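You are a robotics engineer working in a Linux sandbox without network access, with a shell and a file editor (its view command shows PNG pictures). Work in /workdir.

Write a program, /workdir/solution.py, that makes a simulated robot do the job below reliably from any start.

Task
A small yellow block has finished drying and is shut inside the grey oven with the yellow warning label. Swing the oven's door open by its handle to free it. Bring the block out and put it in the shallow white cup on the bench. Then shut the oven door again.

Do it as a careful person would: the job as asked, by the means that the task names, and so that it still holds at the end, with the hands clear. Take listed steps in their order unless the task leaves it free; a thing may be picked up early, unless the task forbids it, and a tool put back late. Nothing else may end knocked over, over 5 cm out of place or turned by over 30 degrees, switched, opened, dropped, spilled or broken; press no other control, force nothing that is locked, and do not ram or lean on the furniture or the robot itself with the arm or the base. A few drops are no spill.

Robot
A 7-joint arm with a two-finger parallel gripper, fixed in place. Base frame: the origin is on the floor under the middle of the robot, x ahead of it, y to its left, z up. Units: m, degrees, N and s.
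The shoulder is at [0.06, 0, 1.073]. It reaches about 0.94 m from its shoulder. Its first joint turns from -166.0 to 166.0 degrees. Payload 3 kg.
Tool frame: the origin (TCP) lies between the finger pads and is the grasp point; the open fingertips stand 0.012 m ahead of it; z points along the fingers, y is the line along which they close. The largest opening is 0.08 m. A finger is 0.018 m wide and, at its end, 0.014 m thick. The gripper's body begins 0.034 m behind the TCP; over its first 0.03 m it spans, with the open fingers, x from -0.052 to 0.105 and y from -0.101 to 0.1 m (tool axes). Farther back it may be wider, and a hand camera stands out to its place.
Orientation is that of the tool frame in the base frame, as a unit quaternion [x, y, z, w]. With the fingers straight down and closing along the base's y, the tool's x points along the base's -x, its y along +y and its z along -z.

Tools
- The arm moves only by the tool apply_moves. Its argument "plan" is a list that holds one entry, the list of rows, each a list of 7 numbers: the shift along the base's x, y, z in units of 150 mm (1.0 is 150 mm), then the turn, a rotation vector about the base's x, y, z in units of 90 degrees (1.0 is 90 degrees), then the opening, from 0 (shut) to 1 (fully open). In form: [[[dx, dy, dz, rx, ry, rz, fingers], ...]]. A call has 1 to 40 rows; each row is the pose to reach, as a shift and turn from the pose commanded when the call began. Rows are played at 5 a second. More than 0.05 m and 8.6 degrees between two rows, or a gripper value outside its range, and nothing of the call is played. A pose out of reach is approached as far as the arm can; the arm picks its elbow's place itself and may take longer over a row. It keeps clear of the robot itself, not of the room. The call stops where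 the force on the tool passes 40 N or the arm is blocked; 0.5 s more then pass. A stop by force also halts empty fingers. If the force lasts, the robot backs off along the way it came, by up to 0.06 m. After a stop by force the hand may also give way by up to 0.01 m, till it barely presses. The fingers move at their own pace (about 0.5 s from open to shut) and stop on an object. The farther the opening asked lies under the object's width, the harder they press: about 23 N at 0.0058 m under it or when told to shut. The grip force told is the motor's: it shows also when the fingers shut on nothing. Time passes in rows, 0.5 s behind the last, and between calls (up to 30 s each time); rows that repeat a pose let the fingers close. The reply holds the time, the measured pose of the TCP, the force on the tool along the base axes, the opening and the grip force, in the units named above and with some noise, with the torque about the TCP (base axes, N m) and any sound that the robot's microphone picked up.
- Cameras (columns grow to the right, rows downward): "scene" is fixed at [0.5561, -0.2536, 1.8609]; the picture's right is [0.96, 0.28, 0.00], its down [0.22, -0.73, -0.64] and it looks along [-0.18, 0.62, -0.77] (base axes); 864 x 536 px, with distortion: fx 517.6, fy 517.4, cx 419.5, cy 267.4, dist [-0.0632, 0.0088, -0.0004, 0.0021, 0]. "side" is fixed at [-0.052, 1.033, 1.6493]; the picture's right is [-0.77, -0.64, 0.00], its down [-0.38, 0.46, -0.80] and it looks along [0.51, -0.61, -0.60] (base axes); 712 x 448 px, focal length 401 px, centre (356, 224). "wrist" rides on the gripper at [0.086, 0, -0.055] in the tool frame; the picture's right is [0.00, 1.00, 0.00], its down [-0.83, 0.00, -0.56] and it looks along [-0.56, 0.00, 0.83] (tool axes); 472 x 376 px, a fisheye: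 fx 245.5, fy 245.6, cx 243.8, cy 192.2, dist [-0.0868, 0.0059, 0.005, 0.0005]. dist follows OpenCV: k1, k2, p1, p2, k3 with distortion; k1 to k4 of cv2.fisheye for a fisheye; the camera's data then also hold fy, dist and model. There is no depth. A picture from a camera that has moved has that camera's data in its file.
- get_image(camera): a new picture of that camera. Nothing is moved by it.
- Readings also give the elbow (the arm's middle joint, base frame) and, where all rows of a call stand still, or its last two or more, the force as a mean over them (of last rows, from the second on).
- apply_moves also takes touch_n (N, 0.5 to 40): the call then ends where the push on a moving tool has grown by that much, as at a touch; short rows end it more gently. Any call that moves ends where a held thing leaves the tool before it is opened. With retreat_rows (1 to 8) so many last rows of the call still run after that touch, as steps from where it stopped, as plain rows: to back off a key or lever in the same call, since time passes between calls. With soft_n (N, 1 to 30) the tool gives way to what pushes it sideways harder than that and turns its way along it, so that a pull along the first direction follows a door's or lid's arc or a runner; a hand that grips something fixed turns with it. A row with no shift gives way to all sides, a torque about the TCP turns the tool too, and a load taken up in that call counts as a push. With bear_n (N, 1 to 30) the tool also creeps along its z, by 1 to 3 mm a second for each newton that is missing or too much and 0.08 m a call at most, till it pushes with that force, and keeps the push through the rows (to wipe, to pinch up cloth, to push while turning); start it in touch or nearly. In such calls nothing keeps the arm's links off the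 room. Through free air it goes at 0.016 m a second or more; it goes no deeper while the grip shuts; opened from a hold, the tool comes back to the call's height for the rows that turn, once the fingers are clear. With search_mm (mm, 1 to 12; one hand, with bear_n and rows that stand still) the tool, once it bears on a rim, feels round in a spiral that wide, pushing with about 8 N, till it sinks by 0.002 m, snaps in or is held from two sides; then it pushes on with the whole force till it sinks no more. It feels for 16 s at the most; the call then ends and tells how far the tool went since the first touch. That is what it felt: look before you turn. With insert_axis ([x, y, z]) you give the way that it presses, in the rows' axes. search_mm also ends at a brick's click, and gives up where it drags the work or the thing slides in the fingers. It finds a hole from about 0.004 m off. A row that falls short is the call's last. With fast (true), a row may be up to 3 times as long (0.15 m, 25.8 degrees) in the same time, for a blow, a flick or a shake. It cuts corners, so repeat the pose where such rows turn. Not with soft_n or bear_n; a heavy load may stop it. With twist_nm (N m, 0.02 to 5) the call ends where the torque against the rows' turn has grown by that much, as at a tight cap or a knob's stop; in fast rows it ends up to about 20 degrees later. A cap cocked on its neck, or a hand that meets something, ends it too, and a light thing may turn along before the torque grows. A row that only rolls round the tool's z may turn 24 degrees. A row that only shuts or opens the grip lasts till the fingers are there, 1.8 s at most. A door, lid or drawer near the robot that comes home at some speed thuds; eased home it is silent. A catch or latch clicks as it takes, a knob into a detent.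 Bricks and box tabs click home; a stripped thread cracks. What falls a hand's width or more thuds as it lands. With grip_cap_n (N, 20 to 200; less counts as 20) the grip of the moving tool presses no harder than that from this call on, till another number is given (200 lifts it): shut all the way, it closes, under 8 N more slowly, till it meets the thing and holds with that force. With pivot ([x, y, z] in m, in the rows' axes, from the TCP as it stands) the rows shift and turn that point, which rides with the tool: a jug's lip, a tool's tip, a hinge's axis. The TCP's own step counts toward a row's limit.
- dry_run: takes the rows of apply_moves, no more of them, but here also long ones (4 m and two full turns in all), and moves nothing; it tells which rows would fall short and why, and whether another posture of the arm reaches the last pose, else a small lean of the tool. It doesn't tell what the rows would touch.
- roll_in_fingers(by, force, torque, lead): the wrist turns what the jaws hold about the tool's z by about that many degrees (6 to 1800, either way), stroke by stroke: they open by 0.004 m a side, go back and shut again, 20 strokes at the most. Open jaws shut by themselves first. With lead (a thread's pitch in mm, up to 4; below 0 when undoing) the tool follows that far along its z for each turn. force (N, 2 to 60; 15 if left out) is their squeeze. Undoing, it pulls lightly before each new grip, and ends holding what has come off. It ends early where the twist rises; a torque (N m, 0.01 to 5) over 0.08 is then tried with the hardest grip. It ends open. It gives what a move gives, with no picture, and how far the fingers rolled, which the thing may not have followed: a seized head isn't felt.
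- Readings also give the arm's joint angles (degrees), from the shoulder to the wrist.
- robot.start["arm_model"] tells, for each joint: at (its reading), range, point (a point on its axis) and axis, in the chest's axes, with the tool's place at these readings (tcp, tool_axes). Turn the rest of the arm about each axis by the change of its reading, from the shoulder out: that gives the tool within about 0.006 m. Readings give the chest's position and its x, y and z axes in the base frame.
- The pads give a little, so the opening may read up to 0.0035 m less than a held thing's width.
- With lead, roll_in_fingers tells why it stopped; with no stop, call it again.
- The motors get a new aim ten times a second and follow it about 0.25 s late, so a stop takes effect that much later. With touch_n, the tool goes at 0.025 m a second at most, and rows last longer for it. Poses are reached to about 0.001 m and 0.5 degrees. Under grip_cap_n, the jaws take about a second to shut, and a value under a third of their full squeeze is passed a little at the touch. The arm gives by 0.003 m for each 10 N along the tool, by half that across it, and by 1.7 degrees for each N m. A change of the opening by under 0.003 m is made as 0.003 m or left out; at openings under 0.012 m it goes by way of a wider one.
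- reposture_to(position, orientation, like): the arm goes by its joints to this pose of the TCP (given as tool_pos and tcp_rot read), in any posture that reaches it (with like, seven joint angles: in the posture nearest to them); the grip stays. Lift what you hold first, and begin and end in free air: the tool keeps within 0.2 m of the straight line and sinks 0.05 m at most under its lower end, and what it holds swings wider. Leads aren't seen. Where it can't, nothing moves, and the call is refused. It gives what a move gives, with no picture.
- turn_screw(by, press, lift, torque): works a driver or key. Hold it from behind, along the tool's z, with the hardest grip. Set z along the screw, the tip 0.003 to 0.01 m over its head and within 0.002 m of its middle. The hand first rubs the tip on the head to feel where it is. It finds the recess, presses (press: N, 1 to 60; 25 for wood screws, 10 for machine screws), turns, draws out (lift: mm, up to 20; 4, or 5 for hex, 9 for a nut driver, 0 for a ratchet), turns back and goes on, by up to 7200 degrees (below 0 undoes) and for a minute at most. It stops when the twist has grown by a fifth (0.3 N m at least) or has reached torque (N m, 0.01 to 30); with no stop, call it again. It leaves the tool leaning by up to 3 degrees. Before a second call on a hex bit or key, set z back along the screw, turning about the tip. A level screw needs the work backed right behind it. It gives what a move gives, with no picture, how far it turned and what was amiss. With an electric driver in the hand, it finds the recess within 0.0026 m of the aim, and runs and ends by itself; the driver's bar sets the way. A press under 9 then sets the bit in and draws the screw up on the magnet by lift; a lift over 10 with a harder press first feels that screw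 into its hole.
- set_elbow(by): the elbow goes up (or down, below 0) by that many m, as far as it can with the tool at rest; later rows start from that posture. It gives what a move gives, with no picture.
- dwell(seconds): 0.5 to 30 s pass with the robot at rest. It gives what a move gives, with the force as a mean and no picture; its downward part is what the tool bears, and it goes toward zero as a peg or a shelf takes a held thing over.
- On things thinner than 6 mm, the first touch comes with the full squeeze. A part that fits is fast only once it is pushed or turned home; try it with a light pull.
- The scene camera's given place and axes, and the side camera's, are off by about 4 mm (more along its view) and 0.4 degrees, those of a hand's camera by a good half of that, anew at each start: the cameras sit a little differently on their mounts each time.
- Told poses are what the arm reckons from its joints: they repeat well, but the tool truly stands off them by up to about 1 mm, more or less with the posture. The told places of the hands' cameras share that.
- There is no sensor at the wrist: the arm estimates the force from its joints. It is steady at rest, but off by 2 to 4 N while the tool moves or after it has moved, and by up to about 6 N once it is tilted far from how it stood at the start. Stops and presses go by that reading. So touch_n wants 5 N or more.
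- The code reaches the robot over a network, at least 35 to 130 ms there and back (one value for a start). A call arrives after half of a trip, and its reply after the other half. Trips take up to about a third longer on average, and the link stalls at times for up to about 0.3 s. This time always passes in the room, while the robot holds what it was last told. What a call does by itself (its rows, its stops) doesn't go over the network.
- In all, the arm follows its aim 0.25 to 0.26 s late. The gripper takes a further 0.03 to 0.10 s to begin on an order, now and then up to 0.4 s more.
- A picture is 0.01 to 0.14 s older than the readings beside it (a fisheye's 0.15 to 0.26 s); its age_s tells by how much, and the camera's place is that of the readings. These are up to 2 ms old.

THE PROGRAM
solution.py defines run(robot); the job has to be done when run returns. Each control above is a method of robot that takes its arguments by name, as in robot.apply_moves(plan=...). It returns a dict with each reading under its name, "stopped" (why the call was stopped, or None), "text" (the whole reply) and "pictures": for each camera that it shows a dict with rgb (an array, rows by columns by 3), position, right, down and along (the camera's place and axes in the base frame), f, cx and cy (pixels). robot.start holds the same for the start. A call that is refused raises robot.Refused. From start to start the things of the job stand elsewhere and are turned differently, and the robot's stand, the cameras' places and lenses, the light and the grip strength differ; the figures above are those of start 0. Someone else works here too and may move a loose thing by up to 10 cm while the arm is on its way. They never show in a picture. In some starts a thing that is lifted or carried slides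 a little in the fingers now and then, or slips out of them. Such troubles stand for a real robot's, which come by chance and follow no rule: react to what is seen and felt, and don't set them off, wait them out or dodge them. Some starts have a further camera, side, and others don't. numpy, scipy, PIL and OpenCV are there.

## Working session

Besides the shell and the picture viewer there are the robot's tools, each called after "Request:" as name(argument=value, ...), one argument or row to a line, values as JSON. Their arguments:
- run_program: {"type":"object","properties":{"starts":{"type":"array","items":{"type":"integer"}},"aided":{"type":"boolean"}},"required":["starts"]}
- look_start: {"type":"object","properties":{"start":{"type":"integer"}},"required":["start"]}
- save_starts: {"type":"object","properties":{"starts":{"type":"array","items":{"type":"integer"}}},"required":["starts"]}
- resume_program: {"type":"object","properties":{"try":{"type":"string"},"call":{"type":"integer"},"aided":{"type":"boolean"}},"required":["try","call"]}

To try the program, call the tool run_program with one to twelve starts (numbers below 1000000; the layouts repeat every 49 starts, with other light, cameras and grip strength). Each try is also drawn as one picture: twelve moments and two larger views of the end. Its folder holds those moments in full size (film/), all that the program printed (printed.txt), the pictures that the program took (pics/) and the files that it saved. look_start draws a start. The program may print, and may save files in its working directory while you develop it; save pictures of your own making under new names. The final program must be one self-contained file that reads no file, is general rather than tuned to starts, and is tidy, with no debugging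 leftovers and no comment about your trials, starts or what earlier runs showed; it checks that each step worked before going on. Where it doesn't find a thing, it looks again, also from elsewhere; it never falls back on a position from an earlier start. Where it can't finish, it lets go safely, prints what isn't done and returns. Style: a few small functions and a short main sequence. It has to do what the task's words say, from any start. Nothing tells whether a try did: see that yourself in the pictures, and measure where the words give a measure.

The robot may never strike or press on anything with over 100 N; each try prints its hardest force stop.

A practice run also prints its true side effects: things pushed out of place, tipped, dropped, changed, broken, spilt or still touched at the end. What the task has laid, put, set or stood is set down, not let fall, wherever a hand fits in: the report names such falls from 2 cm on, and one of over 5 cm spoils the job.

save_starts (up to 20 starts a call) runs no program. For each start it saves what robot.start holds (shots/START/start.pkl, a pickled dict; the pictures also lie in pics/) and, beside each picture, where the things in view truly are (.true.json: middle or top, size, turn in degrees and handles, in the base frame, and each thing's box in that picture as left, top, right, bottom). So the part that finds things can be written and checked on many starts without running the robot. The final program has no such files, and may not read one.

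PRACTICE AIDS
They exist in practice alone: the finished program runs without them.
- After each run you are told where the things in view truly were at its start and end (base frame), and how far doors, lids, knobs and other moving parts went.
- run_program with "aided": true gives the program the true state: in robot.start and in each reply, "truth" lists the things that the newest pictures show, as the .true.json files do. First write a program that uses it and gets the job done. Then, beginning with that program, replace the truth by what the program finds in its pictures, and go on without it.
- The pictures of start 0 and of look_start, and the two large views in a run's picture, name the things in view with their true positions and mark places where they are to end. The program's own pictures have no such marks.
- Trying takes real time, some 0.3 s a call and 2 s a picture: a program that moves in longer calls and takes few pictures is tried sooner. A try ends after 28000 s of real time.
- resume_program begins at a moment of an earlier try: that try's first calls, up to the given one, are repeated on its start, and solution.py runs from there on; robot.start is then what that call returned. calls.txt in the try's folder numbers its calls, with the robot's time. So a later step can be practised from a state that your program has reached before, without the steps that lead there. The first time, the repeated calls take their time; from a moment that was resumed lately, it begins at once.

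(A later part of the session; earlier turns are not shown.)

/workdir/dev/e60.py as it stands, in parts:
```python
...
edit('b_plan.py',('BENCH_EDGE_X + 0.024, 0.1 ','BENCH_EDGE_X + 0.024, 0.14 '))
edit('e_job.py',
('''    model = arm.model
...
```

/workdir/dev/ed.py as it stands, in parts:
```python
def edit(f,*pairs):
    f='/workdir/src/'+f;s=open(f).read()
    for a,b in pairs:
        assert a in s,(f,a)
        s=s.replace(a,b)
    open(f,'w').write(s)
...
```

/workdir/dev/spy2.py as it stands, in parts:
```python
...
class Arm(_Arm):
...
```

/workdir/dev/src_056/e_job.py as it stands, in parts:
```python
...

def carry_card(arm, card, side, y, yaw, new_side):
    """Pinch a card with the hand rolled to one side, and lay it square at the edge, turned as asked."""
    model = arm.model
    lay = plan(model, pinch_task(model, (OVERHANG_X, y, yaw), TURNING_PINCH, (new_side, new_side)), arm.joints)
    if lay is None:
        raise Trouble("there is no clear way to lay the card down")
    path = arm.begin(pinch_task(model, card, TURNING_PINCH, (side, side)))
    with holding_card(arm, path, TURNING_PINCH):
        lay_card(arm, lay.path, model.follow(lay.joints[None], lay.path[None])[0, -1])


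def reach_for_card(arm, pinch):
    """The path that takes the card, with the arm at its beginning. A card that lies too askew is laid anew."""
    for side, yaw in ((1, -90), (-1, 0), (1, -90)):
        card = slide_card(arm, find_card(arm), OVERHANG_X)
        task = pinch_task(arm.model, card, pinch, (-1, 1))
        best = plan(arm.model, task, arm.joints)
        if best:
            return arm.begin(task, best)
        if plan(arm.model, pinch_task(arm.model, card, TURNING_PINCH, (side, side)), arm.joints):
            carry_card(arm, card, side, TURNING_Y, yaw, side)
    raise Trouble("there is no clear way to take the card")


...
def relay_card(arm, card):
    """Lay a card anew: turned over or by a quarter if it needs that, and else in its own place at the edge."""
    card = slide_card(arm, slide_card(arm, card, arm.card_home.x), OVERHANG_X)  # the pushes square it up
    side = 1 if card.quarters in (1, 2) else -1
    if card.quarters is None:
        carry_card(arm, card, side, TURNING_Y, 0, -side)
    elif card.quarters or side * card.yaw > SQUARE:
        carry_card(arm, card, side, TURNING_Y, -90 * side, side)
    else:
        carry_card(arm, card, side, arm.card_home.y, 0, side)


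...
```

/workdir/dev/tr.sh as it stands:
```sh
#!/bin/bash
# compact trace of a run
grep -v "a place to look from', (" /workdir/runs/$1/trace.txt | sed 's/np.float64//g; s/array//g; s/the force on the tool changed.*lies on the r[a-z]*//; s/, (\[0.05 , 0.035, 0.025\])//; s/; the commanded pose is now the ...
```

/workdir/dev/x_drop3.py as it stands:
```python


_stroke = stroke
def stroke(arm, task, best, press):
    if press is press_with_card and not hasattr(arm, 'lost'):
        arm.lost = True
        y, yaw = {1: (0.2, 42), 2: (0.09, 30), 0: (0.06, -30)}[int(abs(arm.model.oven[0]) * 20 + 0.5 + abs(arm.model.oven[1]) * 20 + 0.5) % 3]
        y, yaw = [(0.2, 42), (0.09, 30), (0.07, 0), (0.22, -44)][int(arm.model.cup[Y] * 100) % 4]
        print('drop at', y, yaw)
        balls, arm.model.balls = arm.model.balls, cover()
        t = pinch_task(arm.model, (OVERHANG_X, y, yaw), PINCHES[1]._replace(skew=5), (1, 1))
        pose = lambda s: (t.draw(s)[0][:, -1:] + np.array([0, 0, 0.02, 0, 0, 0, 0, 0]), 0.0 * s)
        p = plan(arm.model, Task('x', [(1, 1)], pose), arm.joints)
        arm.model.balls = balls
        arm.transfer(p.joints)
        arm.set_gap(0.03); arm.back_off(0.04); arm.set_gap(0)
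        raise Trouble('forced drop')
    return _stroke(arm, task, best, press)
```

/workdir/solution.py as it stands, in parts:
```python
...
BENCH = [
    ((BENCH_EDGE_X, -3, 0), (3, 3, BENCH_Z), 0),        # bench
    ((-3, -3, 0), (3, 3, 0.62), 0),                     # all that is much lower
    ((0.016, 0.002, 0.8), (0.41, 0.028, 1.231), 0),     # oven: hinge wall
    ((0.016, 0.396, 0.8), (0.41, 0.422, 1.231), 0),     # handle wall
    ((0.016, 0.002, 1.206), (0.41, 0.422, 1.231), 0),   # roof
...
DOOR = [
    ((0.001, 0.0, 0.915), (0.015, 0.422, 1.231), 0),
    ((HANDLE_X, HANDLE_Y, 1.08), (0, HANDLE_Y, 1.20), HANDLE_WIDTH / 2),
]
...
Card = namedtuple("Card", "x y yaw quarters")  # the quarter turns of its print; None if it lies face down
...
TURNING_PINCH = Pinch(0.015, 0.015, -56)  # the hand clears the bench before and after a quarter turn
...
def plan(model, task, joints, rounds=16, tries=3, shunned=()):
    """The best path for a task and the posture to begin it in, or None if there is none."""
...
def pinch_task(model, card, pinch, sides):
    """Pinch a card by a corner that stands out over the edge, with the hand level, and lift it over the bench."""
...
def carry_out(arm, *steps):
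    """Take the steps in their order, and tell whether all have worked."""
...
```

```bash
cd /workdir/dev; cat > e61.py <<'E'
from ed import *
edit('e_job.py',
('''def carry_card(arm, card, side, y, yaw, new_side):''',
'''def can_carry(arm, card, side):
    return plan(arm.model, pinch_task(arm.model, card, TURNING_PINCH, (side, side)), arm.joints) is not None


def carry_card(arm, card, side, y, yaw, new_side):'''),
('''        if plan(arm.model, pinch_task(arm.model, card, TURNING_PINCH, (side, side)), arm.joints):
''','''        if can_carry(arm, card, side):
'''),
('''    side = 1 if card.quarters in (1, 2) else -1
''','''    side = 1 if card.quarters in (1, 2) else -1
    side = side if can_carry(arm, card, side) else -side
'''))
E
python e61.py; cd ..; cat src/*.py dev/spy2.py dev/x_drop3.py > solution.py; python -c "import ast;ast.parse(open('solution.py').read())"
```

```text
(no output)
```

Request:
run_program(
  starts=[600],
)

```text
start 600: the program ran to its end; ended at 968 s after 434 calls; force stops 0; side effects: none; picture: runs/057_start600/film.png
truly, at the start (base frame, m): drying oven door middle [0.819, 0.152, 1.073], turned to 0.0 degrees (shut 0.0, open 110.0); glue cup top [0.63, 0.514, 0.804], turned -11.0 degrees
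truly, at the end (base frame, m): drying oven door middle [0.819, 0.152, 1.073], turned to -0.0 degrees (shut 0.0, open 110.0); glue block middle [0.628, 0.515, 0.816], turned -160.0 degrees; glue cup top [0.63, 0.514, 0.804], turned -11.0 degrees; board sample middle [0.635, -0.378, 0.802], turned -91.0 degrees; pressure gauge needle middle [0.776, -0.365, 0.875], turned to -0.0 degrees (shut 0.0, open 270.0); pump button middle [0.794, -0.48, 0.895], slid to -0.0 (shut 0.0, open 0.003); gauge zero button middle [0.794, -0.54, 0.895], slid to -0.0 (shut 0.0, open 0.003); board sample middle [0.638, -0.18, 0.802], turned -90.0 degrees; board sample middle [0.638, -0.58, 0.802], turned -90.0 degrees; sample clamp lever middle [0.975, -0.48, 1.232], turned to 0.0 degrees (shut 0.0, open 80.0)
truly, parts that move: drying oven door turns from 0 (shut) to 110 (open) degrees: 0 at the start, 0 to 104.2 on the way, -0 at the end; drying oven power switch turns from -12 (shut) to 12 (open) degrees: -12 at the start, -12 to -12 on the way, -12 at the end; sample balance side door slides from 0 (shut) to 108 (open) mm: 0 at the start, 0 to 0 on the way, 0 at the end; sample balance tare button slides from 0 (shut) to 2 (open) mm: -0 at the start, -0 to -0 on the way, -0 at the end; sample clamp lever turns from 0 (shut) to 80 (open) degrees: 0 at the start, 0 to 0 on the way, 0 at the end; pressure gauge needle turns from 0 (shut) to 270 (open) degrees: -0 at the start, -0 to -0 on the way, -0 at the end; pump button slides from 0 (shut) to 3 (open) mm: -0 at the start, -0 to -0 on the way, -0 at the end; gauge zero button slides from 0 (shut) to 3 (open) mm: -0 at the start, -0 to -0 on the way, -0 at the end
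drop at 0.2 42
Trouble with the block: forced drop
The block lies in the cup and the oven is shut.
Trouble with the cardboard sample: the arm was stopped on its way: the held thing left the tool; the commanded pose is now the measured one
```

```bash
cd /workdir; grep -m1 find_oven runs/056_start600/trace.txt; grep -m1 spot_card runs/056_start600/trace.txt; sed -n 476,486p runs/056_start600/calls.txt | cut -c1-120; cat dev/spy2.py | head -80
```

```text
8 find_oven [ 0.809 -0.058 -0.103] 3.9s
52 spot_card Card(x=np.float64(-0.1738631323827442), y=np.float64(-0.3212776204646232), yaw=np.float64(0.33124482137275635), quarters=np.int64(0)) 0.1s
476 1104.4 s apply_moves
477 1106.6 s apply_moves
478 1108.3 s apply_moves
479 1111.1 s reposture_to
480 1112.3 s reposture_to
481 1113.5 s reposture_to
482 1113.6 s get_image
483 1119.4 s reposture_to
484 1120.2 s reposture_to
485 1121.1 s reposture_to
486 1121.2 s get_image

# ---- practice only
import pickle, time, traceback, sys
np.set_printoptions(precision=3, suppress=True, linewidth=200)
_T = open('trace.txt', 'w')
def trace(*a): print(*a, file=_T, flush=True)
class Spy:
    def __init__(s, r):
        s.r = r; s.start = r.start; s.Refused = r.Refused; s.log = []; s.keep('start', {}, r.start); s.fmax = 0
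    def keep(s, name, k, o):
        o = dict(o)
        if o.get('pictures'): o['pictures'] = {c: {a: b for a, b in p.items() if a != 'rgb'} for c, p in o['pictures'].items()}
        s.log.append((name, k, o, time.process_time()))
    def __getattr__(s, name):
        def f(**k):
            try: o = getattr(s.r, name)(**k)
            except s.Refused as e:
                trace('  REFUSED', len(s.log), name, str(e)[:200]); s.log.append((name, k, {'refused': str(e)}, time.process_time())); raise
            s.keep(name, k, o)
            if 'ft_force' in o: s.fmax = max(s.fmax, np.linalg.norm(o['ft_force']))
            if o.get('stopped'): trace('  STOP', len(s.log) - 1, name, k.get('touch_n'), o['stopped'][:110], o['ft_force'], o['gripper_width'])
            return o
        return f
def _wrap(name, show):
    g = globals(); f = g[name]
    def w(*a, **k):
        t = time.process_time()
        try: r = f(*a, **k)
        except Trouble as e: trace(len(SPY.log) - 1, name, 'TROUBLE', e); raise
        trace(len(SPY.log) - 1, name, show(r, a), '%.1fs' % (time.process_time() - t)); return r
    g[name] = w
def _f(a):
    f = SPY.fmax; SPY.fmax = 0; return 'Fmax %.0f' % f
_wrap('plan', lambda r, a: (a[1].name, r and (round(r.cost, 1), r.numbers.round(3).tolist(), r.joints.round().astype(int).tolist())))
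_wrap('spot_block', lambda r, a: r and (r.middle, round(r.yaw), r.size))
_wrap('spot_cup', lambda r, a: r)
_wrap('spot_card', lambda r, a: r)
_wrap('spot_door', lambda r, a: r and (round(r[0], 1), fit([r[1]], LABEL, [0, 0, r[0]]), 'believed %.1f' % ARM.model.door))
_wrap('find_oven', lambda r, a: a[0].model.oven)
for _n in ('pull_handle', 'stroke', 'take_block', 'put_block', 'slide', 'rake', 'relay_card', 'return_cup'): _wrap(_n, lambda r, a: (_f(a), a[0].width))
_run, _Arm = run, Arm
class Arm(_Arm):
    def __init__(s, r):
        global ARM
        ARM = s; super().__init__(r)
def run(robot):
    global SPY
    SPY = Spy(robot)
    try: globals().get('experiment', _run)(SPY)
    finally:
        pickle.dump(SPY.log, open('log.pkl', 'wb')); trace('cpu %.0f' % time.process_time(), 'calls', len(SPY.log))
```

```bash
cd /workdir; cat > dev/x_res.py <<'E'


def experiment(robot):
    arm = Arm(robot); m = arm.model
    m.oven, m.bench_boxes, m.door_boxes = np.array([0.809, -0.058, -0.103]), BENCH, DOOR
    m.cup = np.array([-0.182, 0.57, 0.845])
    arm.card, arm.card_home = (-0.25, 0.127), Card(-0.174, -0.321, 0.3, 0)
    carry_out(arm, ("put the cardboard sample back", return_card))
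E
cat src/*.py dev/spy2.py dev/x_res.py > solution.py
```

```text
(no output)
```

Request:
resume_program(
  try="056_start600",
  call=482,
)

```text
start 600: the program ran to its end; ended at 1314 s after 98 calls; force stops 0; side effects: sample was dropped, not set down; picture: runs/058_start600/film.png
truly, at the start (base frame, m): drying oven door middle [0.819, 0.152, 1.073], turned to 0.0 degrees (shut 0.0, open 110.0); glue cup top [0.63, 0.514, 0.804], turned -11.0 degrees
truly, at the end (base frame, m): drying oven door middle [0.819, 0.152, 1.073], turned to -0.0 degrees (shut 0.0, open 110.0); glue block middle [0.63, 0.511, 0.821], turned -136.0 degrees; glue cup top [0.63, 0.514, 0.804], turned -11.0 degrees; board sample middle [0.634, -0.376, 0.802], turned -90.0 degrees; pressure gauge needle middle [0.776, -0.365, 0.875], turned to -0.0 degrees (shut 0.0, open 270.0); pump button middle [0.794, -0.48, 0.895], slid to -0.0 (shut 0.0, open 0.003); board sample middle [0.638, -0.18, 0.802], turned -90.0 degrees; board sample middle [0.638, -0.58, 0.802], turned -90.0 degrees; board strength tester power switch middle [0.793, -0.605, 0.894], turned to -12.0 degrees (shut -12.0, open 12.0); sample clamp lever middle [0.975, -0.48, 1.232], turned to 0.0 degrees (shut 0.0, open 80.0)
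truly, parts that move: drying oven door turns from 0 (shut) to 110 (open) degrees: 0 at the start, 0 to 104.2 on the way, -0 at the end; drying oven power switch turns from -12 (shut) to 12 (open) degrees: -12 at the start, -12 to -12 on the way, -12 at the end; sample balance side door slides from 0 (shut) to 108 (open) mm: 0 at the start, 0 to 0 on the way, 0 at the end; sample balance tare button slides from 0 (shut) to 2 (open) mm: -0 at the start, -0 to -0 on the way, -0 at the end; sample clamp lever turns from 0 (shut) to 80 (open) degrees: 0 at the start, 0 to 0 on the way, 0 at the end; sample clamp ring slides from 0 (shut) to 42 (open) mm: 0 at the start, 0 to 0 on the way, 0 at the end; pump button slides from 0 (shut) to 3 (open) mm: -0 at the start, -0 to -0 on the way, -0 at the end; board strength tester power switch turns from -12 (shut) to 12 (open) degrees: -12 at the start, -12 to -12 on the way, -12 at the end
```

```bash
cd /workdir; (cd dev; ./tr.sh 058_start600 150 | grep -v "slide a thing" | tail -32); grep -o "side effects[^;]*" runs/056_start600/*.txt | head -2; cat src/*.py > solution.py; python dev/unused.py; cp -r src dev/src_059; wc -l solution.py; md5sum solution.py
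```

```text
4 spot_card Card(x=(-0.254562086131343), y=(0.12756377106979092), yaw=(-43.93685617638785), quarters=np.int64(0)) 0.1s
  STOP 10 apply_moves 5 stopped in row 4:  [-0.6, 1.0, 3.3] 0.0599
12 slide ('Fmax 3', 0.0599) 1.9s
17 spot_card Card(x=(-0.18055070807829174), y=(0.12908551954168965), yaw=(-43.21722706159657), quarters=np.int64(0)) 0.0s
  STOP 23 apply_moves 5 stopped in row 4:  [1.4, 1.2, 0.8] 0.0599
25 slide ('Fmax 2', 0.0599) 1.8s
30 spot_card Card(x=(-0.2546147539726789), y=(0.12882811595795027), yaw=(-43.85477218371669), quarters=np.int64(0)) 0.0s
30 plan ('take the card', None) 2.7s
30 plan ('take the card', ((1.1), [1.0], [-51, 81, -34, 56, 96, 129, -51])) 1.0s
30 plan ('take the card', ((4.6), [1.0], [-102, 81, 39, 159, 115, 55, -150])) 0.8s
  REFUSED 40 reposture_to it found no way there; nothing moved
41 plan ('take the card', ((5.3), [1.0], [115, 80, -37, 161, -119, 67, -27])) 0.9s
  REFUSED 51 reposture_to it found no way there; nothing moved
52 plan ('take the card', ((6.4), [1.0], [93, -69, -142, 161, 121, 71, -142])) 0.9s
  REFUSED 61 reposture_to it found no way there; nothing moved
76 relay_card ('Fmax 5', 0.0305) 24.6s
81 spot_card Card(x=(-0.2524102828395978), y=(-0.3160537530630912), yaw=(0.05505218016655533), quarters=np.int64(0)) 0.0s
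  STOP 87 apply_moves 5 stopped in row 4:  [0.8, 1.8, 2.8] 0.0598
89 slide ('Fmax 3', 0.0598) 1.7s
94 spot_card Card(x=(-0.17808366342360607), y=(-0.3181490810717266), yaw=(0.008018258209290252), quarters=np.int64(0)) 0.0s
98 spot_card Card(x=(-0.17605231061350868), y=(-0.3178764170895442), yaw=(0.10737741385808164), quarters=np.int64(0)) 0.0s
cpu 37 calls 99
unused global run
long plan_transfer 28
1434 lines; longest 119 []
[] []
[]
1433 solution.py
b548e76b749f0e39d9125b6ae18940b5  solution.py
```

Request:
run_program(
  starts=[385,386,387,388,389,390,391,392,393,394,395,396],
)

```text
start 385: the program ran to its end; ended at 264 s after 140 calls; force stops 0; side effects: none; picture: runs/059_start385/film.png
truly, at the start (base frame, m): drying oven door middle [0.542, 0.262, 1.073], turned to 0.0 degrees (shut 0.0, open 110.0); glue cup top [0.227, 0.366, 0.804], turned 110.0 degrees
truly, at the end (base frame, m): drying oven door middle [0.542, 0.262, 1.073], turned to -0.0 degrees (shut 0.0, open 110.0); glue block middle [0.226, 0.364, 0.816], turned 13.0 degrees; glue cup top [0.227, 0.366, 0.804], turned 110.0 degrees; small made-up carton front flap middle [0.674, 0.448, 1.554], turned to 100.0 degrees (shut 0.0, open 150.0); small made-up carton middle [0.727, 0.501, 1.47], turned -45.0 degrees; drying oven power switch middle [0.44, 0.37, 0.864], turned to -12.0 degrees (shut -12.0, open 12.0)
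truly, parts that move: drying oven door turns from 0 (shut) to 110 (open) degrees: 0 at the start, 0 to 102.9 on the way, -0 at the end; small made-up carton front flap turns from 0 (shut) to 150 (open) degrees: 100 at the start, 100 to 100 on the way, 100 at the end; drying oven power switch turns from -12 (shut) to 12 (open) degrees: -12 at the start, -12 to -12 on the way, -12 at the end; small made-up carton left flap turns from 0 (shut) to 150 (open) degrees: 100 at the start, 100 to 100 on the way, 100 at the end; small made-up carton right flap turns from 0 (shut) to 150 (open) degrees: 100 at the start, 100 to 100 on the way, 100 at the end; sample balance side door slides from 0 (shut) to 108 (open) mm: 0 at the start, 0 to 0 on the way, 0 at the end; sample balance tare button slides from 0 (shut) to 2 (open) mm: -0 at the start, -0 to -0 on the way, -0 at the end
Trouble with the block: the block is not where it was
The block lies in the cup and the oven is shut.

start 386: the program ran to its end; ended at 262 s after 130 calls; force stops 0; side effects: none; picture: runs/059_start386/film.png
truly, at the start (base frame, m): drying oven door middle [0.769, 0.152, 1.073], turned to 0.0 degrees (shut 0.0, open 110.0); glue cup top [0.708, 0.525, 0.804], turned -146.0 degrees
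truly, at the end (base frame, m): drying oven door middle [0.769, 0.152, 1.073], turned to 0.0 degrees (shut 0.0, open 110.0); glue block middle [0.709, 0.527, 0.816], turned -117.0 degrees; glue cup top [0.708, 0.525, 0.804], turned -146.0 degrees; small made-up carton front flap middle [0.994, 0.19, 1.554], turned to 100.0 degrees (shut 0.0, open 150.0); small made-up carton middle [1.068, 0.19, 1.47], turned -90.0 degrees; drying oven power switch middle [0.773, 0.3, 0.864], turned to -12.0 degrees (shut -12.0, open 12.0)
truly, parts that move: drying oven door turns from 0 (shut) to 110 (open) degrees: 0 at the start, 0 to 105 on the way, 0 at the end; small made-up carton front flap turns from 0 (shut) to 150 (open) degrees: 100 at the start, 100 to 100 on the way, 100 at the end; drying oven power switch turns from -12 (shut) to 12 (open) degrees: -12 at the start, -12 to -12 on the way, -12 at the end; sample balance side door slides from 0 (shut) to 108 (open) mm: 0 at the start, 0 to 0 on the way, 0 at the end; sample balance tare button slides from 0 (shut) to 2 (open) mm: -0 at the start, -0 to -0 on the way, -0 at the end; sample clamp lever turns from 0 (shut) to 80 (open) degrees: 0 at the start, 0 to 0 on the way, 0 at the end; meter switch turns from -12 (shut) to 12 (open) degrees: -12 at the start, -12 to -12 on the way, -12 at the end
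The block lies in the cup and the oven is shut.

start 387: the program ran to its end; ended at 265 s after 132 calls; force stops 0; side effects: none; picture: runs/059_start387/film.png
truly, at the start (base frame, m): drying oven door middle [0.819, 0.102, 1.073], turned to 0.0 degrees (shut 0.0, open 110.0); glue cup top [0.596, 0.37, 0.804], turned 144.0 degrees
truly, at the end (base frame, m): drying oven door middle [0.819, 0.102, 1.073], turned to 0.0 degrees (shut 0.0, open 110.0); glue block middle [0.6, 0.366, 0.816], turned 124.0 degrees; glue cup top [0.596, 0.37, 0.804], turned 144.0 degrees; small made-up carton front flap middle [1.044, 0.14, 1.554], turned to 100.0 degrees (shut 0.0, open 150.0); small made-up carton middle [1.118, 0.14, 1.47], turned -90.0 degrees; drying oven power switch middle [0.823, 0.25, 0.864], turned to -12.0 degrees (shut -12.0, open 12.0)
truly, parts that move: drying oven door turns from 0 (shut) to 110 (open) degrees: 0 at the start, 0 to 105 on the way, 0 at the end; small made-up carton front flap turns from 0 (shut) to 150 (open) degrees: 100 at the start, 100 to 100 on the way, 100 at the end; drying oven power switch turns from -12 (shut) to 12 (open) degrees: -12 at the start, -12 to -12 on the way, -12 at the end; sample balance side door slides from 0 (shut) to 108 (open) mm: 0 at the start, 0 to 0 on the way, 0 at the end; sample balance tare button slides from 0 (shut) to 2 (open) mm: -0 at the start, -0 to -0 on the way, -0 at the end; drying oven wall switch turns from -12 (shut) to 12 (open) degrees: 12 at the start, 12 to 12 on the way, 12 at the end; small made-up carton left flap turns from 0 (shut) to 150 (open) degrees: 100 at the start, 100 to 100 on the way, 100 at the end
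The block lies in the cup and the oven is shut.

start 388: the program ran to its end; ended at 255 s after 128 calls; force stops 0; side effects: none; picture: runs/059_start388/film.png
truly, at the start (base frame, m): drying oven door middle [0.819, 0.102, 1.073], turned to 0.0 degrees (shut 0.0, open 110.0); glue cup top [0.678, 0.359, 0.804], turned 100.0 degrees
truly, at the end (base frame, m): drying oven door middle [0.819, 0.102, 1.073], turned to 0.0 degrees (shut 0.0, open 110.0); glue block middle [0.679, 0.36, 0.816], turned 121.0 degrees; glue cup top [0.679, 0.358, 0.804], turned 100.0 degrees; small made-up carton front flap middle [1.044, 0.14, 1.554], turned to 100.0 degrees (shut 0.0, open 150.0); small made-up carton middle [1.118, 0.14, 1.47], turned -90.0 degrees; drying oven power switch middle [0.823, 0.25, 0.864], turned to -12.0 degrees (shut -12.0, open 12.0)
truly, parts that move: drying oven door turns from 0 (shut) to 110 (open) degrees: 0 at the start, 0 to 105.7 on the way, 0 at the end; small made-up carton front flap turns from 0 (shut) to 150 (open) degrees: 100 at the start, 100 to 100 on the way, 100 at the end; drying oven power switch turns from -12 (shut) to 12 (open) degrees: -12 at the start, -12 to -12 on the way, -12 at the end; sample balance side door slides from 0 (shut) to 108 (open) mm: 0 at the start, 0 to 0 on the way, 0 at the end; sample balance tare button slides from 0 (shut) to 2 (open) mm: -0 at the start, -0 to -0 on the way, -0 at the end; pressure gauge needle turns from 0 (shut) to 270 (open) degrees: -0 at the start, -0 to -0 on the way, -0 at the end; sample clamp lever turns from 0 (shut) to 80 (open) degrees: 0 at the start, 0 to 0 on the way, 0 at the end; small made-up carton right flap turns from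 0 (shut) to 150 (open) degrees: 100 at the start, 100 to 100 on the way, 100 at the end
The block lies in the cup and the oven is shut.

start 389: the program ran to its end; ended at 260 s after 132 calls; force stops 0; side effects: none; picture: runs/059_start389/film.png
truly, at the start (base frame, m): drying oven door middle [0.436, 0.651, 1.073], turned to 0.0 degrees (shut 0.0, open 110.0); glue cup top [0.287, 0.602, 0.804], turned -146.0 degrees
truly, at the end (base frame, m): drying oven door middle [0.436, 0.651, 1.073], turned to -0.0 degrees (shut 0.0, open 110.0); glue block middle [0.285, 0.602, 0.816], turned -16.0 degrees; glue cup top [0.287, 0.602, 0.804], turned -146.0 degrees; small made-up carton front flap middle [0.568, 0.837, 1.554], turned to 100.0 degrees (shut 0.0, open 150.0); small made-up carton middle [0.621, 0.89, 1.47], turned -45.0 degrees; drying oven power switch middle [0.334, 0.758, 0.864], turned to -12.0 degrees (shut -12.0, open 12.0)
truly, parts that move: drying oven door turns from 0 (shut) to 110 (open) degrees: 0 at the start, 0 to 104.9 on the way, -0 at the end; small made-up carton front flap turns from 0 (shut) to 150 (open) degrees: 100 at the start, 100 to 100 on the way, 100 at the end; drying oven power switch turns from -12 (shut) to 12 (open) degrees: -12 at the start, -12 to -12 on the way, -12 at the end; sample balance side door slides from 0 (shut) to 108 (open) mm: 0 at the start, 0 to 0 on the way, 0 at the end; sample balance tare button slides from 0 (shut) to 2 (open) mm: -0 at the start, -0 to -0 on the way, -0 at the end; sample clamp lever turns from 0 (shut) to 80 (open) degrees: 0 at the start, 0 to 0 on the way, 0 at the end; small made-up carton right flap turns from 0 (shut) to 150 (open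) degrees: 100 at the start, 100 to 100 on the way, 100 at the end
Trouble with the block: the block is not where it was
The block lies in the cup and the oven is shut.

start 390: the program ran to its end; ended at 273 s after 131 calls; force stops 0; side effects: none; picture: runs/059_start390/film.png
truly, at the start (base frame, m): drying oven door middle [0.819, 0.102, 1.073], turned to 0.0 degrees (shut 0.0, open 110.0); glue cup top [0.596, 0.498, 0.804], turned -58.0 degrees
truly, at the end (base frame, m): drying oven door middle [0.819, 0.102, 1.073], turned to 0.0 degrees (shut 0.0, open 110.0); glue block middle [0.598, 0.49, 0.816], turned 92.0 degrees; glue cup top [0.596, 0.498, 0.804], turned -58.0 degrees; small made-up carton front flap middle [1.044, 0.14, 1.554], turned to 100.0 degrees (shut 0.0, open 150.0); small made-up carton middle [1.118, 0.14, 1.47], turned -90.0 degrees; drying oven power switch middle [0.823, 0.25, 0.864], turned to -12.0 degrees (shut -12.0, open 12.0)
truly, parts that move: drying oven door turns from 0 (shut) to 110 (open) degrees: 0 at the start, 0 to 104.1 on the way, 0 at the end; small made-up carton front flap turns from 0 (shut) to 150 (open) degrees: 100 at the start, 100 to 100 on the way, 100 at the end; drying oven power switch turns from -12 (shut) to 12 (open) degrees: -12 at the start, -12 to -12 on the way, -12 at the end; sample balance side door slides from 0 (shut) to 108 (open) mm: 0 at the start, 0 to 0 on the way, 0 at the end; sample balance tare button slides from 0 (shut) to 2 (open) mm: -0 at the start, -0 to -0 on the way, -0 at the end; pressure gauge needle turns from 0 (shut) to 270 (open) degrees: -0 at the start, -0 to -0 on the way, -0 at the end; sample clamp lever turns from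 0 (shut) to 80 (open) degrees: 0 at the start, 0 to 0 on the way, 0 at the end; drying oven wall switch turns from -12 (shut) to 12 (open) degrees: 12 at the start, 12 to 12 on the way, 12 at the end
The block lies in the cup and the oven is shut.

start 391: the program ran to its end; ended at 264 s after 132 calls; force stops 0; side effects: none; picture: runs/059_start391/film.png
truly, at the start (base frame, m): drying oven door middle [0.769, 0.152, 1.073], turned to 0.0 degrees (shut 0.0, open 110.0); glue cup top [0.581, 0.567, 0.804], turned -151.0 degrees
truly, at the end (base frame, m): drying oven door middle [0.769, 0.152, 1.073], turned to -0.0 degrees (shut 0.0, open 110.0); glue block middle [0.581, 0.565, 0.816], turned 31.0 degrees; glue cup top [0.581, 0.567, 0.804], turned -151.0 degrees; small made-up carton front flap middle [0.994, 0.19, 1.554], turned to 100.0 degrees (shut 0.0, open 150.0); small made-up carton middle [1.068, 0.19, 1.47], turned -90.0 degrees; drying oven power switch middle [0.773, 0.3, 0.864], turned to -12.0 degrees (shut -12.0, open 12.0)
truly, parts that move: drying oven door turns from 0 (shut) to 110 (open) degrees: 0 at the start, 0 to 105.3 on the way, -0 at the end; small made-up carton front flap turns from 0 (shut) to 150 (open) degrees: 100 at the start, 100 to 100 on the way, 100 at the end; drying oven power switch turns from -12 (shut) to 12 (open) degrees: -12 at the start, -12 to -12 on the way, -12 at the end; sample balance side door slides from 0 (shut) to 108 (open) mm: 0 at the start, 0 to 0 on the way, 0 at the end; sample balance tare button slides from 0 (shut) to 2 (open) mm: -0 at the start, -0 to -0 on the way, -0 at the end; sample clamp lever turns from 0 (shut) to 80 (open) degrees: 0 at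 the start, 0 to 0 on the way, 0 at the end; drying oven wall switch turns from -12 (shut) to 12 (open) degrees: 12 at the start, 12 to 12 on the way, 12 at the end; meter switch turns from -12 (shut) to 12 (open) degrees: -12 at the start, -12 to -12 on the way, -12 at the end
The block lies in the cup and the oven is shut.

start 392: the program ran to its end; ended at 239 s after 122 calls; force stops 0; side effects: none; picture: runs/059_start392/film.png
truly, at the start (base frame, m): drying oven door middle [0.613, 0.545, 1.073], turned to 0.0 degrees (shut 0.0, open 110.0); glue cup top [0.385, 0.721, 0.804], turned -179.0 degrees
truly, at the end (base frame, m): drying oven door middle [0.613, 0.545, 1.073], turned to -0.0 degrees (shut 0.0, open 110.0); glue block middle [0.384, 0.719, 0.816], turned -145.0 degrees; glue cup top [0.385, 0.72, 0.804], turned -179.0 degrees; small made-up carton front flap middle [0.745, 0.731, 1.554], turned to 100.0 degrees (shut 0.0, open 150.0); small made-up carton middle [0.798, 0.783, 1.47], turned -45.0 degrees; drying oven power switch middle [0.511, 0.652, 0.864], turned to -12.0 degrees (shut -12.0, open 12.0)
truly, parts that move: drying oven door turns from 0 (shut) to 110 (open) degrees: 0 at the start, 0 to 101.9 on the way, -0 at the end; small made-up carton front flap turns from 0 (shut) to 150 (open) degrees: 100 at the start, 100 to 100 on the way, 100 at the end; drying oven power switch turns from -12 (shut) to 12 (open) degrees: -12 at the start, -12 to -12 on the way, -12 at the end; small made-up carton right flap turns from 0 (shut) to 150 (open) degrees: 100 at the start, 100 to 100 on the way, 100 at the end; sample balance side door slides from 0 (shut) to 108 (open) mm: 0 at the start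, 0 to 0 on the way, 0 at the end; sample balance tare button slides from 0 (shut) to 2 (open) mm: -0 at the start, -0 to -0 on the way, -0 at the end
The block lies in the cup and the oven is shut.

start 393: the program ran to its end; ended at 467 s after 217 calls; force stops 0; side effects: none; picture: runs/059_start393/film.png
truly, at the start (base frame, m): drying oven door middle [0.869, 0.152, 1.073], turned to 0.0 degrees (shut 0.0, open 110.0); glue cup top [0.802, 0.45, 0.804], turned 108.0 degrees
truly, at the end (base frame, m): drying oven door middle [0.869, 0.152, 1.073], turned to 0.0 degrees (shut 0.0, open 110.0); glue block middle [0.803, 0.447, 0.816], turned 28.0 degrees; glue cup top [0.802, 0.45, 0.804], turned 108.0 degrees; board sample middle [0.686, -0.38, 0.802], turned -90.0 degrees; pressure gauge needle middle [0.826, -0.365, 0.875], turned to -0.0 degrees (shut 0.0, open 270.0); pump button middle [0.844, -0.48, 0.895], slid to -0.0 (shut 0.0, open 0.003); board sample middle [0.688, -0.58, 0.802], turned -90.0 degrees; board sample middle [0.688, -0.18, 0.802], turned -90.0 degrees; board strength tester power switch middle [0.842, -0.605, 0.894], turned to -12.0 degrees (shut -12.0, open 12.0); sample clamp ring middle [0.988, -0.48, 1.042], slid to 0.0 (shut 0.0, open 0.042); sample clamp lever middle [1.025, -0.48, 1.232], turned to 0.0 degrees (shut 0.0, open 80.0)
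truly, parts that move: drying oven door turns from 0 (shut) to 110 (open) degrees: 0 at the start, 0 to 106.2 on the way, 0 at the end; small made-up carton front flap turns from 0 (shut) to 150 (open) degrees: 100 at the start, 100 to 100 on the way, 100 at the end; drying oven power switch turns from -12 (shut) to 12 (open) degrees: -12 at the start, -12 to -12 on the way, -12 at the end; sample balance side door slides from 0 (shut) to 108 (open) mm: 0 at the start, 0 to 0 on the way, 0 at the end; sample balance tare button slides from 0 (shut) to 2 (open) mm: -0 at the start, -0 to -0 on the way, -0 at the end; pressure gauge needle turns from 0 (shut) to 270 (open) degrees: -0 at the start, -0 to -0 on the way, -0 at the end; pump button slides from 0 (shut) to 3 (open) mm: -0 at the start, -0 to -0 on the way, -0 at the end; sample clamp lever turns from 0 (shut) to 80 (open) degrees: 0 at the start, 0 to 0 on the way, 0 at the end
The block lies in the cup and the oven is shut.

start 394: the program ran to its end; ended at 262 s after 131 calls; force stops 0; side effects: none; picture: runs/059_start394/film.png
truly, at the start (base frame, m): drying oven door middle [0.769, 0.202, 1.073], turned to 0.0 degrees (shut 0.0, open 110.0); glue cup top [0.675, 0.452, 0.804], turned -148.0 degrees
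truly, at the end (base frame, m): drying oven door middle [0.769, 0.202, 1.073], turned to -0.0 degrees (shut 0.0, open 110.0); glue block middle [0.673, 0.45, 0.816], turned 37.0 degrees; glue cup top [0.675, 0.452, 0.804], turned -148.0 degrees; small made-up carton middle [1.068, 0.24, 1.47], turned -90.0 degrees; drying oven power switch middle [0.773, 0.35, 0.864], turned to -12.0 degrees (shut -12.0, open 12.0)
truly, parts that move: drying oven door turns from 0 (shut) to 110 (open) degrees: 0 at the start, 0 to 104.6 on the way, -0 at the end; drying oven power switch turns from -12 (shut) to 12 (open) degrees: -12 at the start, -12 to -12 on the way, -12 at the end; sample balance side door slides from 0 (shut) to 108 (open) mm: 0 at the start, 0 to 0 on the way, 0 at the end; sample balance tare button slides from 0 (shut) to 2 (open) mm: -0 at the start, -0 to -0 on the way, -0 at the end; sample clamp lever turns from 0 (shut) to 80 (open) degrees: 0 at the start, 0 to 0 on the way, 0 at the end; drying oven wall switch turns from -12 (shut) to 12 (open) degrees: 12 at the start, 12 to 12 on the way, 12 at the end
The block lies in the cup and the oven is shut.

start 395: the program ran to its end; ended at 270 s after 136 calls; force stops 0; side effects: none; picture: runs/059_start395/film.png
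truly, at the start (base frame, m): drying oven door middle [0.769, 0.152, 1.073], turned to 0.0 degrees (shut 0.0, open 110.0); glue cup top [0.679, 0.479, 0.804], turned -66.0 degrees
truly, at the end (base frame, m): drying oven door middle [0.769, 0.152, 1.073], turned to -0.0 degrees (shut 0.0, open 110.0); glue block middle [0.685, 0.477, 0.816], turned 55.0 degrees; glue cup top [0.681, 0.476, 0.804], turned -65.0 degrees; small made-up carton front flap middle [0.994, 0.19, 1.554], turned to 100.0 degrees (shut 0.0, open 150.0); small made-up carton middle [1.068, 0.19, 1.47], turned -90.0 degrees; drying oven power switch middle [0.773, 0.3, 0.864], turned to -12.0 degrees (shut -12.0, open 12.0)
truly, parts that move: drying oven door turns from 0 (shut) to 110 (open) degrees: 0 at the start, 0 to 104.7 on the way, -0 at the end; small made-up carton front flap turns from 0 (shut) to 150 (open) degrees: 100 at the start, 100 to 100 on the way, 100 at the end; drying oven power switch turns from -12 (shut) to 12 (open) degrees: -12 at the start, -12 to -12 on the way, -12 at the end; sample balance side door slides from 0 (shut) to 108 (open) mm: 0 at the start, 0 to 0 on the way, 0 at the end; sample balance tare button slides from 0 (shut) to 2 (open) mm: -0 at the start, -0 to -0 on the way, -0 at the end; sample clamp lever turns from 0 (shut) to 80 (open) degrees: 0 at the start, 0 to 0 on the way, 0 at the end; small made-up carton right flap turns from 0 (shut) to 150 (open) degrees: 100 at the start, 100 to 100 on the way, 100 at the end; drying oven wall switch turns from -12 (shut) to 12 (open) degrees: 12 at the start, 12 to 12 on the way, 12 at the end
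The block lies in the cup and the oven is shut.

start 396: the program ran to its end; ended at 258 s after 133 calls; force stops 0; side effects: none; picture: runs/059_start396/film.png
truly, at the start (base frame, m): drying oven door middle [0.819, 0.152, 1.073], turned to 0.0 degrees (shut 0.0, open 110.0); glue cup top [0.622, 0.335, 0.804], turned 53.0 degrees
truly, at the end (base frame, m): drying oven door middle [0.819, 0.152, 1.073], turned to -0.0 degrees (shut 0.0, open 110.0); glue block middle [0.624, 0.336, 0.816], turned 170.0 degrees; glue cup top [0.622, 0.335, 0.804], turned 53.0 degrees; small made-up carton front flap middle [1.044, 0.19, 1.554], turned to 100.0 degrees (shut 0.0, open 150.0); small made-up carton middle [1.118, 0.19, 1.47], turned -90.0 degrees; drying oven power switch middle [0.823, 0.3, 0.864], turned to -12.0 degrees (shut -12.0, open 12.0)
truly, parts that move: drying oven door turns from 0 (shut) to 110 (open) degrees: 0 at the start, 0 to 103.8 on the way, -0 at the end; small made-up carton front flap turns from 0 (shut) to 150 (open) degrees: 100 at the start, 100 to 100 on the way, 100 at the end; drying oven power switch turns from -12 (shut) to 12 (open) degrees: -12 at the start, -12 to -12 on the way, -12 at the end; sample balance side door slides from 0 (shut) to 108 (open) mm: 0 at the start, 0 to 0 on the way, 0 at the end; sample balance tare button slides from 0 (shut) to 2 (open) mm: -0 at the start, -0 to -0 on the way, -0 at the end; small made-up carton right flap turns from 0 (shut) to 150 (open) degrees: 100 at the start, 100 to 100 on the way, 100 at the end; drying oven wall switch turns from -12 (shut) to 12 (open) degrees: 12 at the start, 12 to 12 on the way, 12 at the end; waste carton left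 flap turns from 0 (shut) to 150 (open) degrees: 140 at the start, 140 to 140 on the way, 140 at the end
The block lies in the cup and the oven is shut.
```

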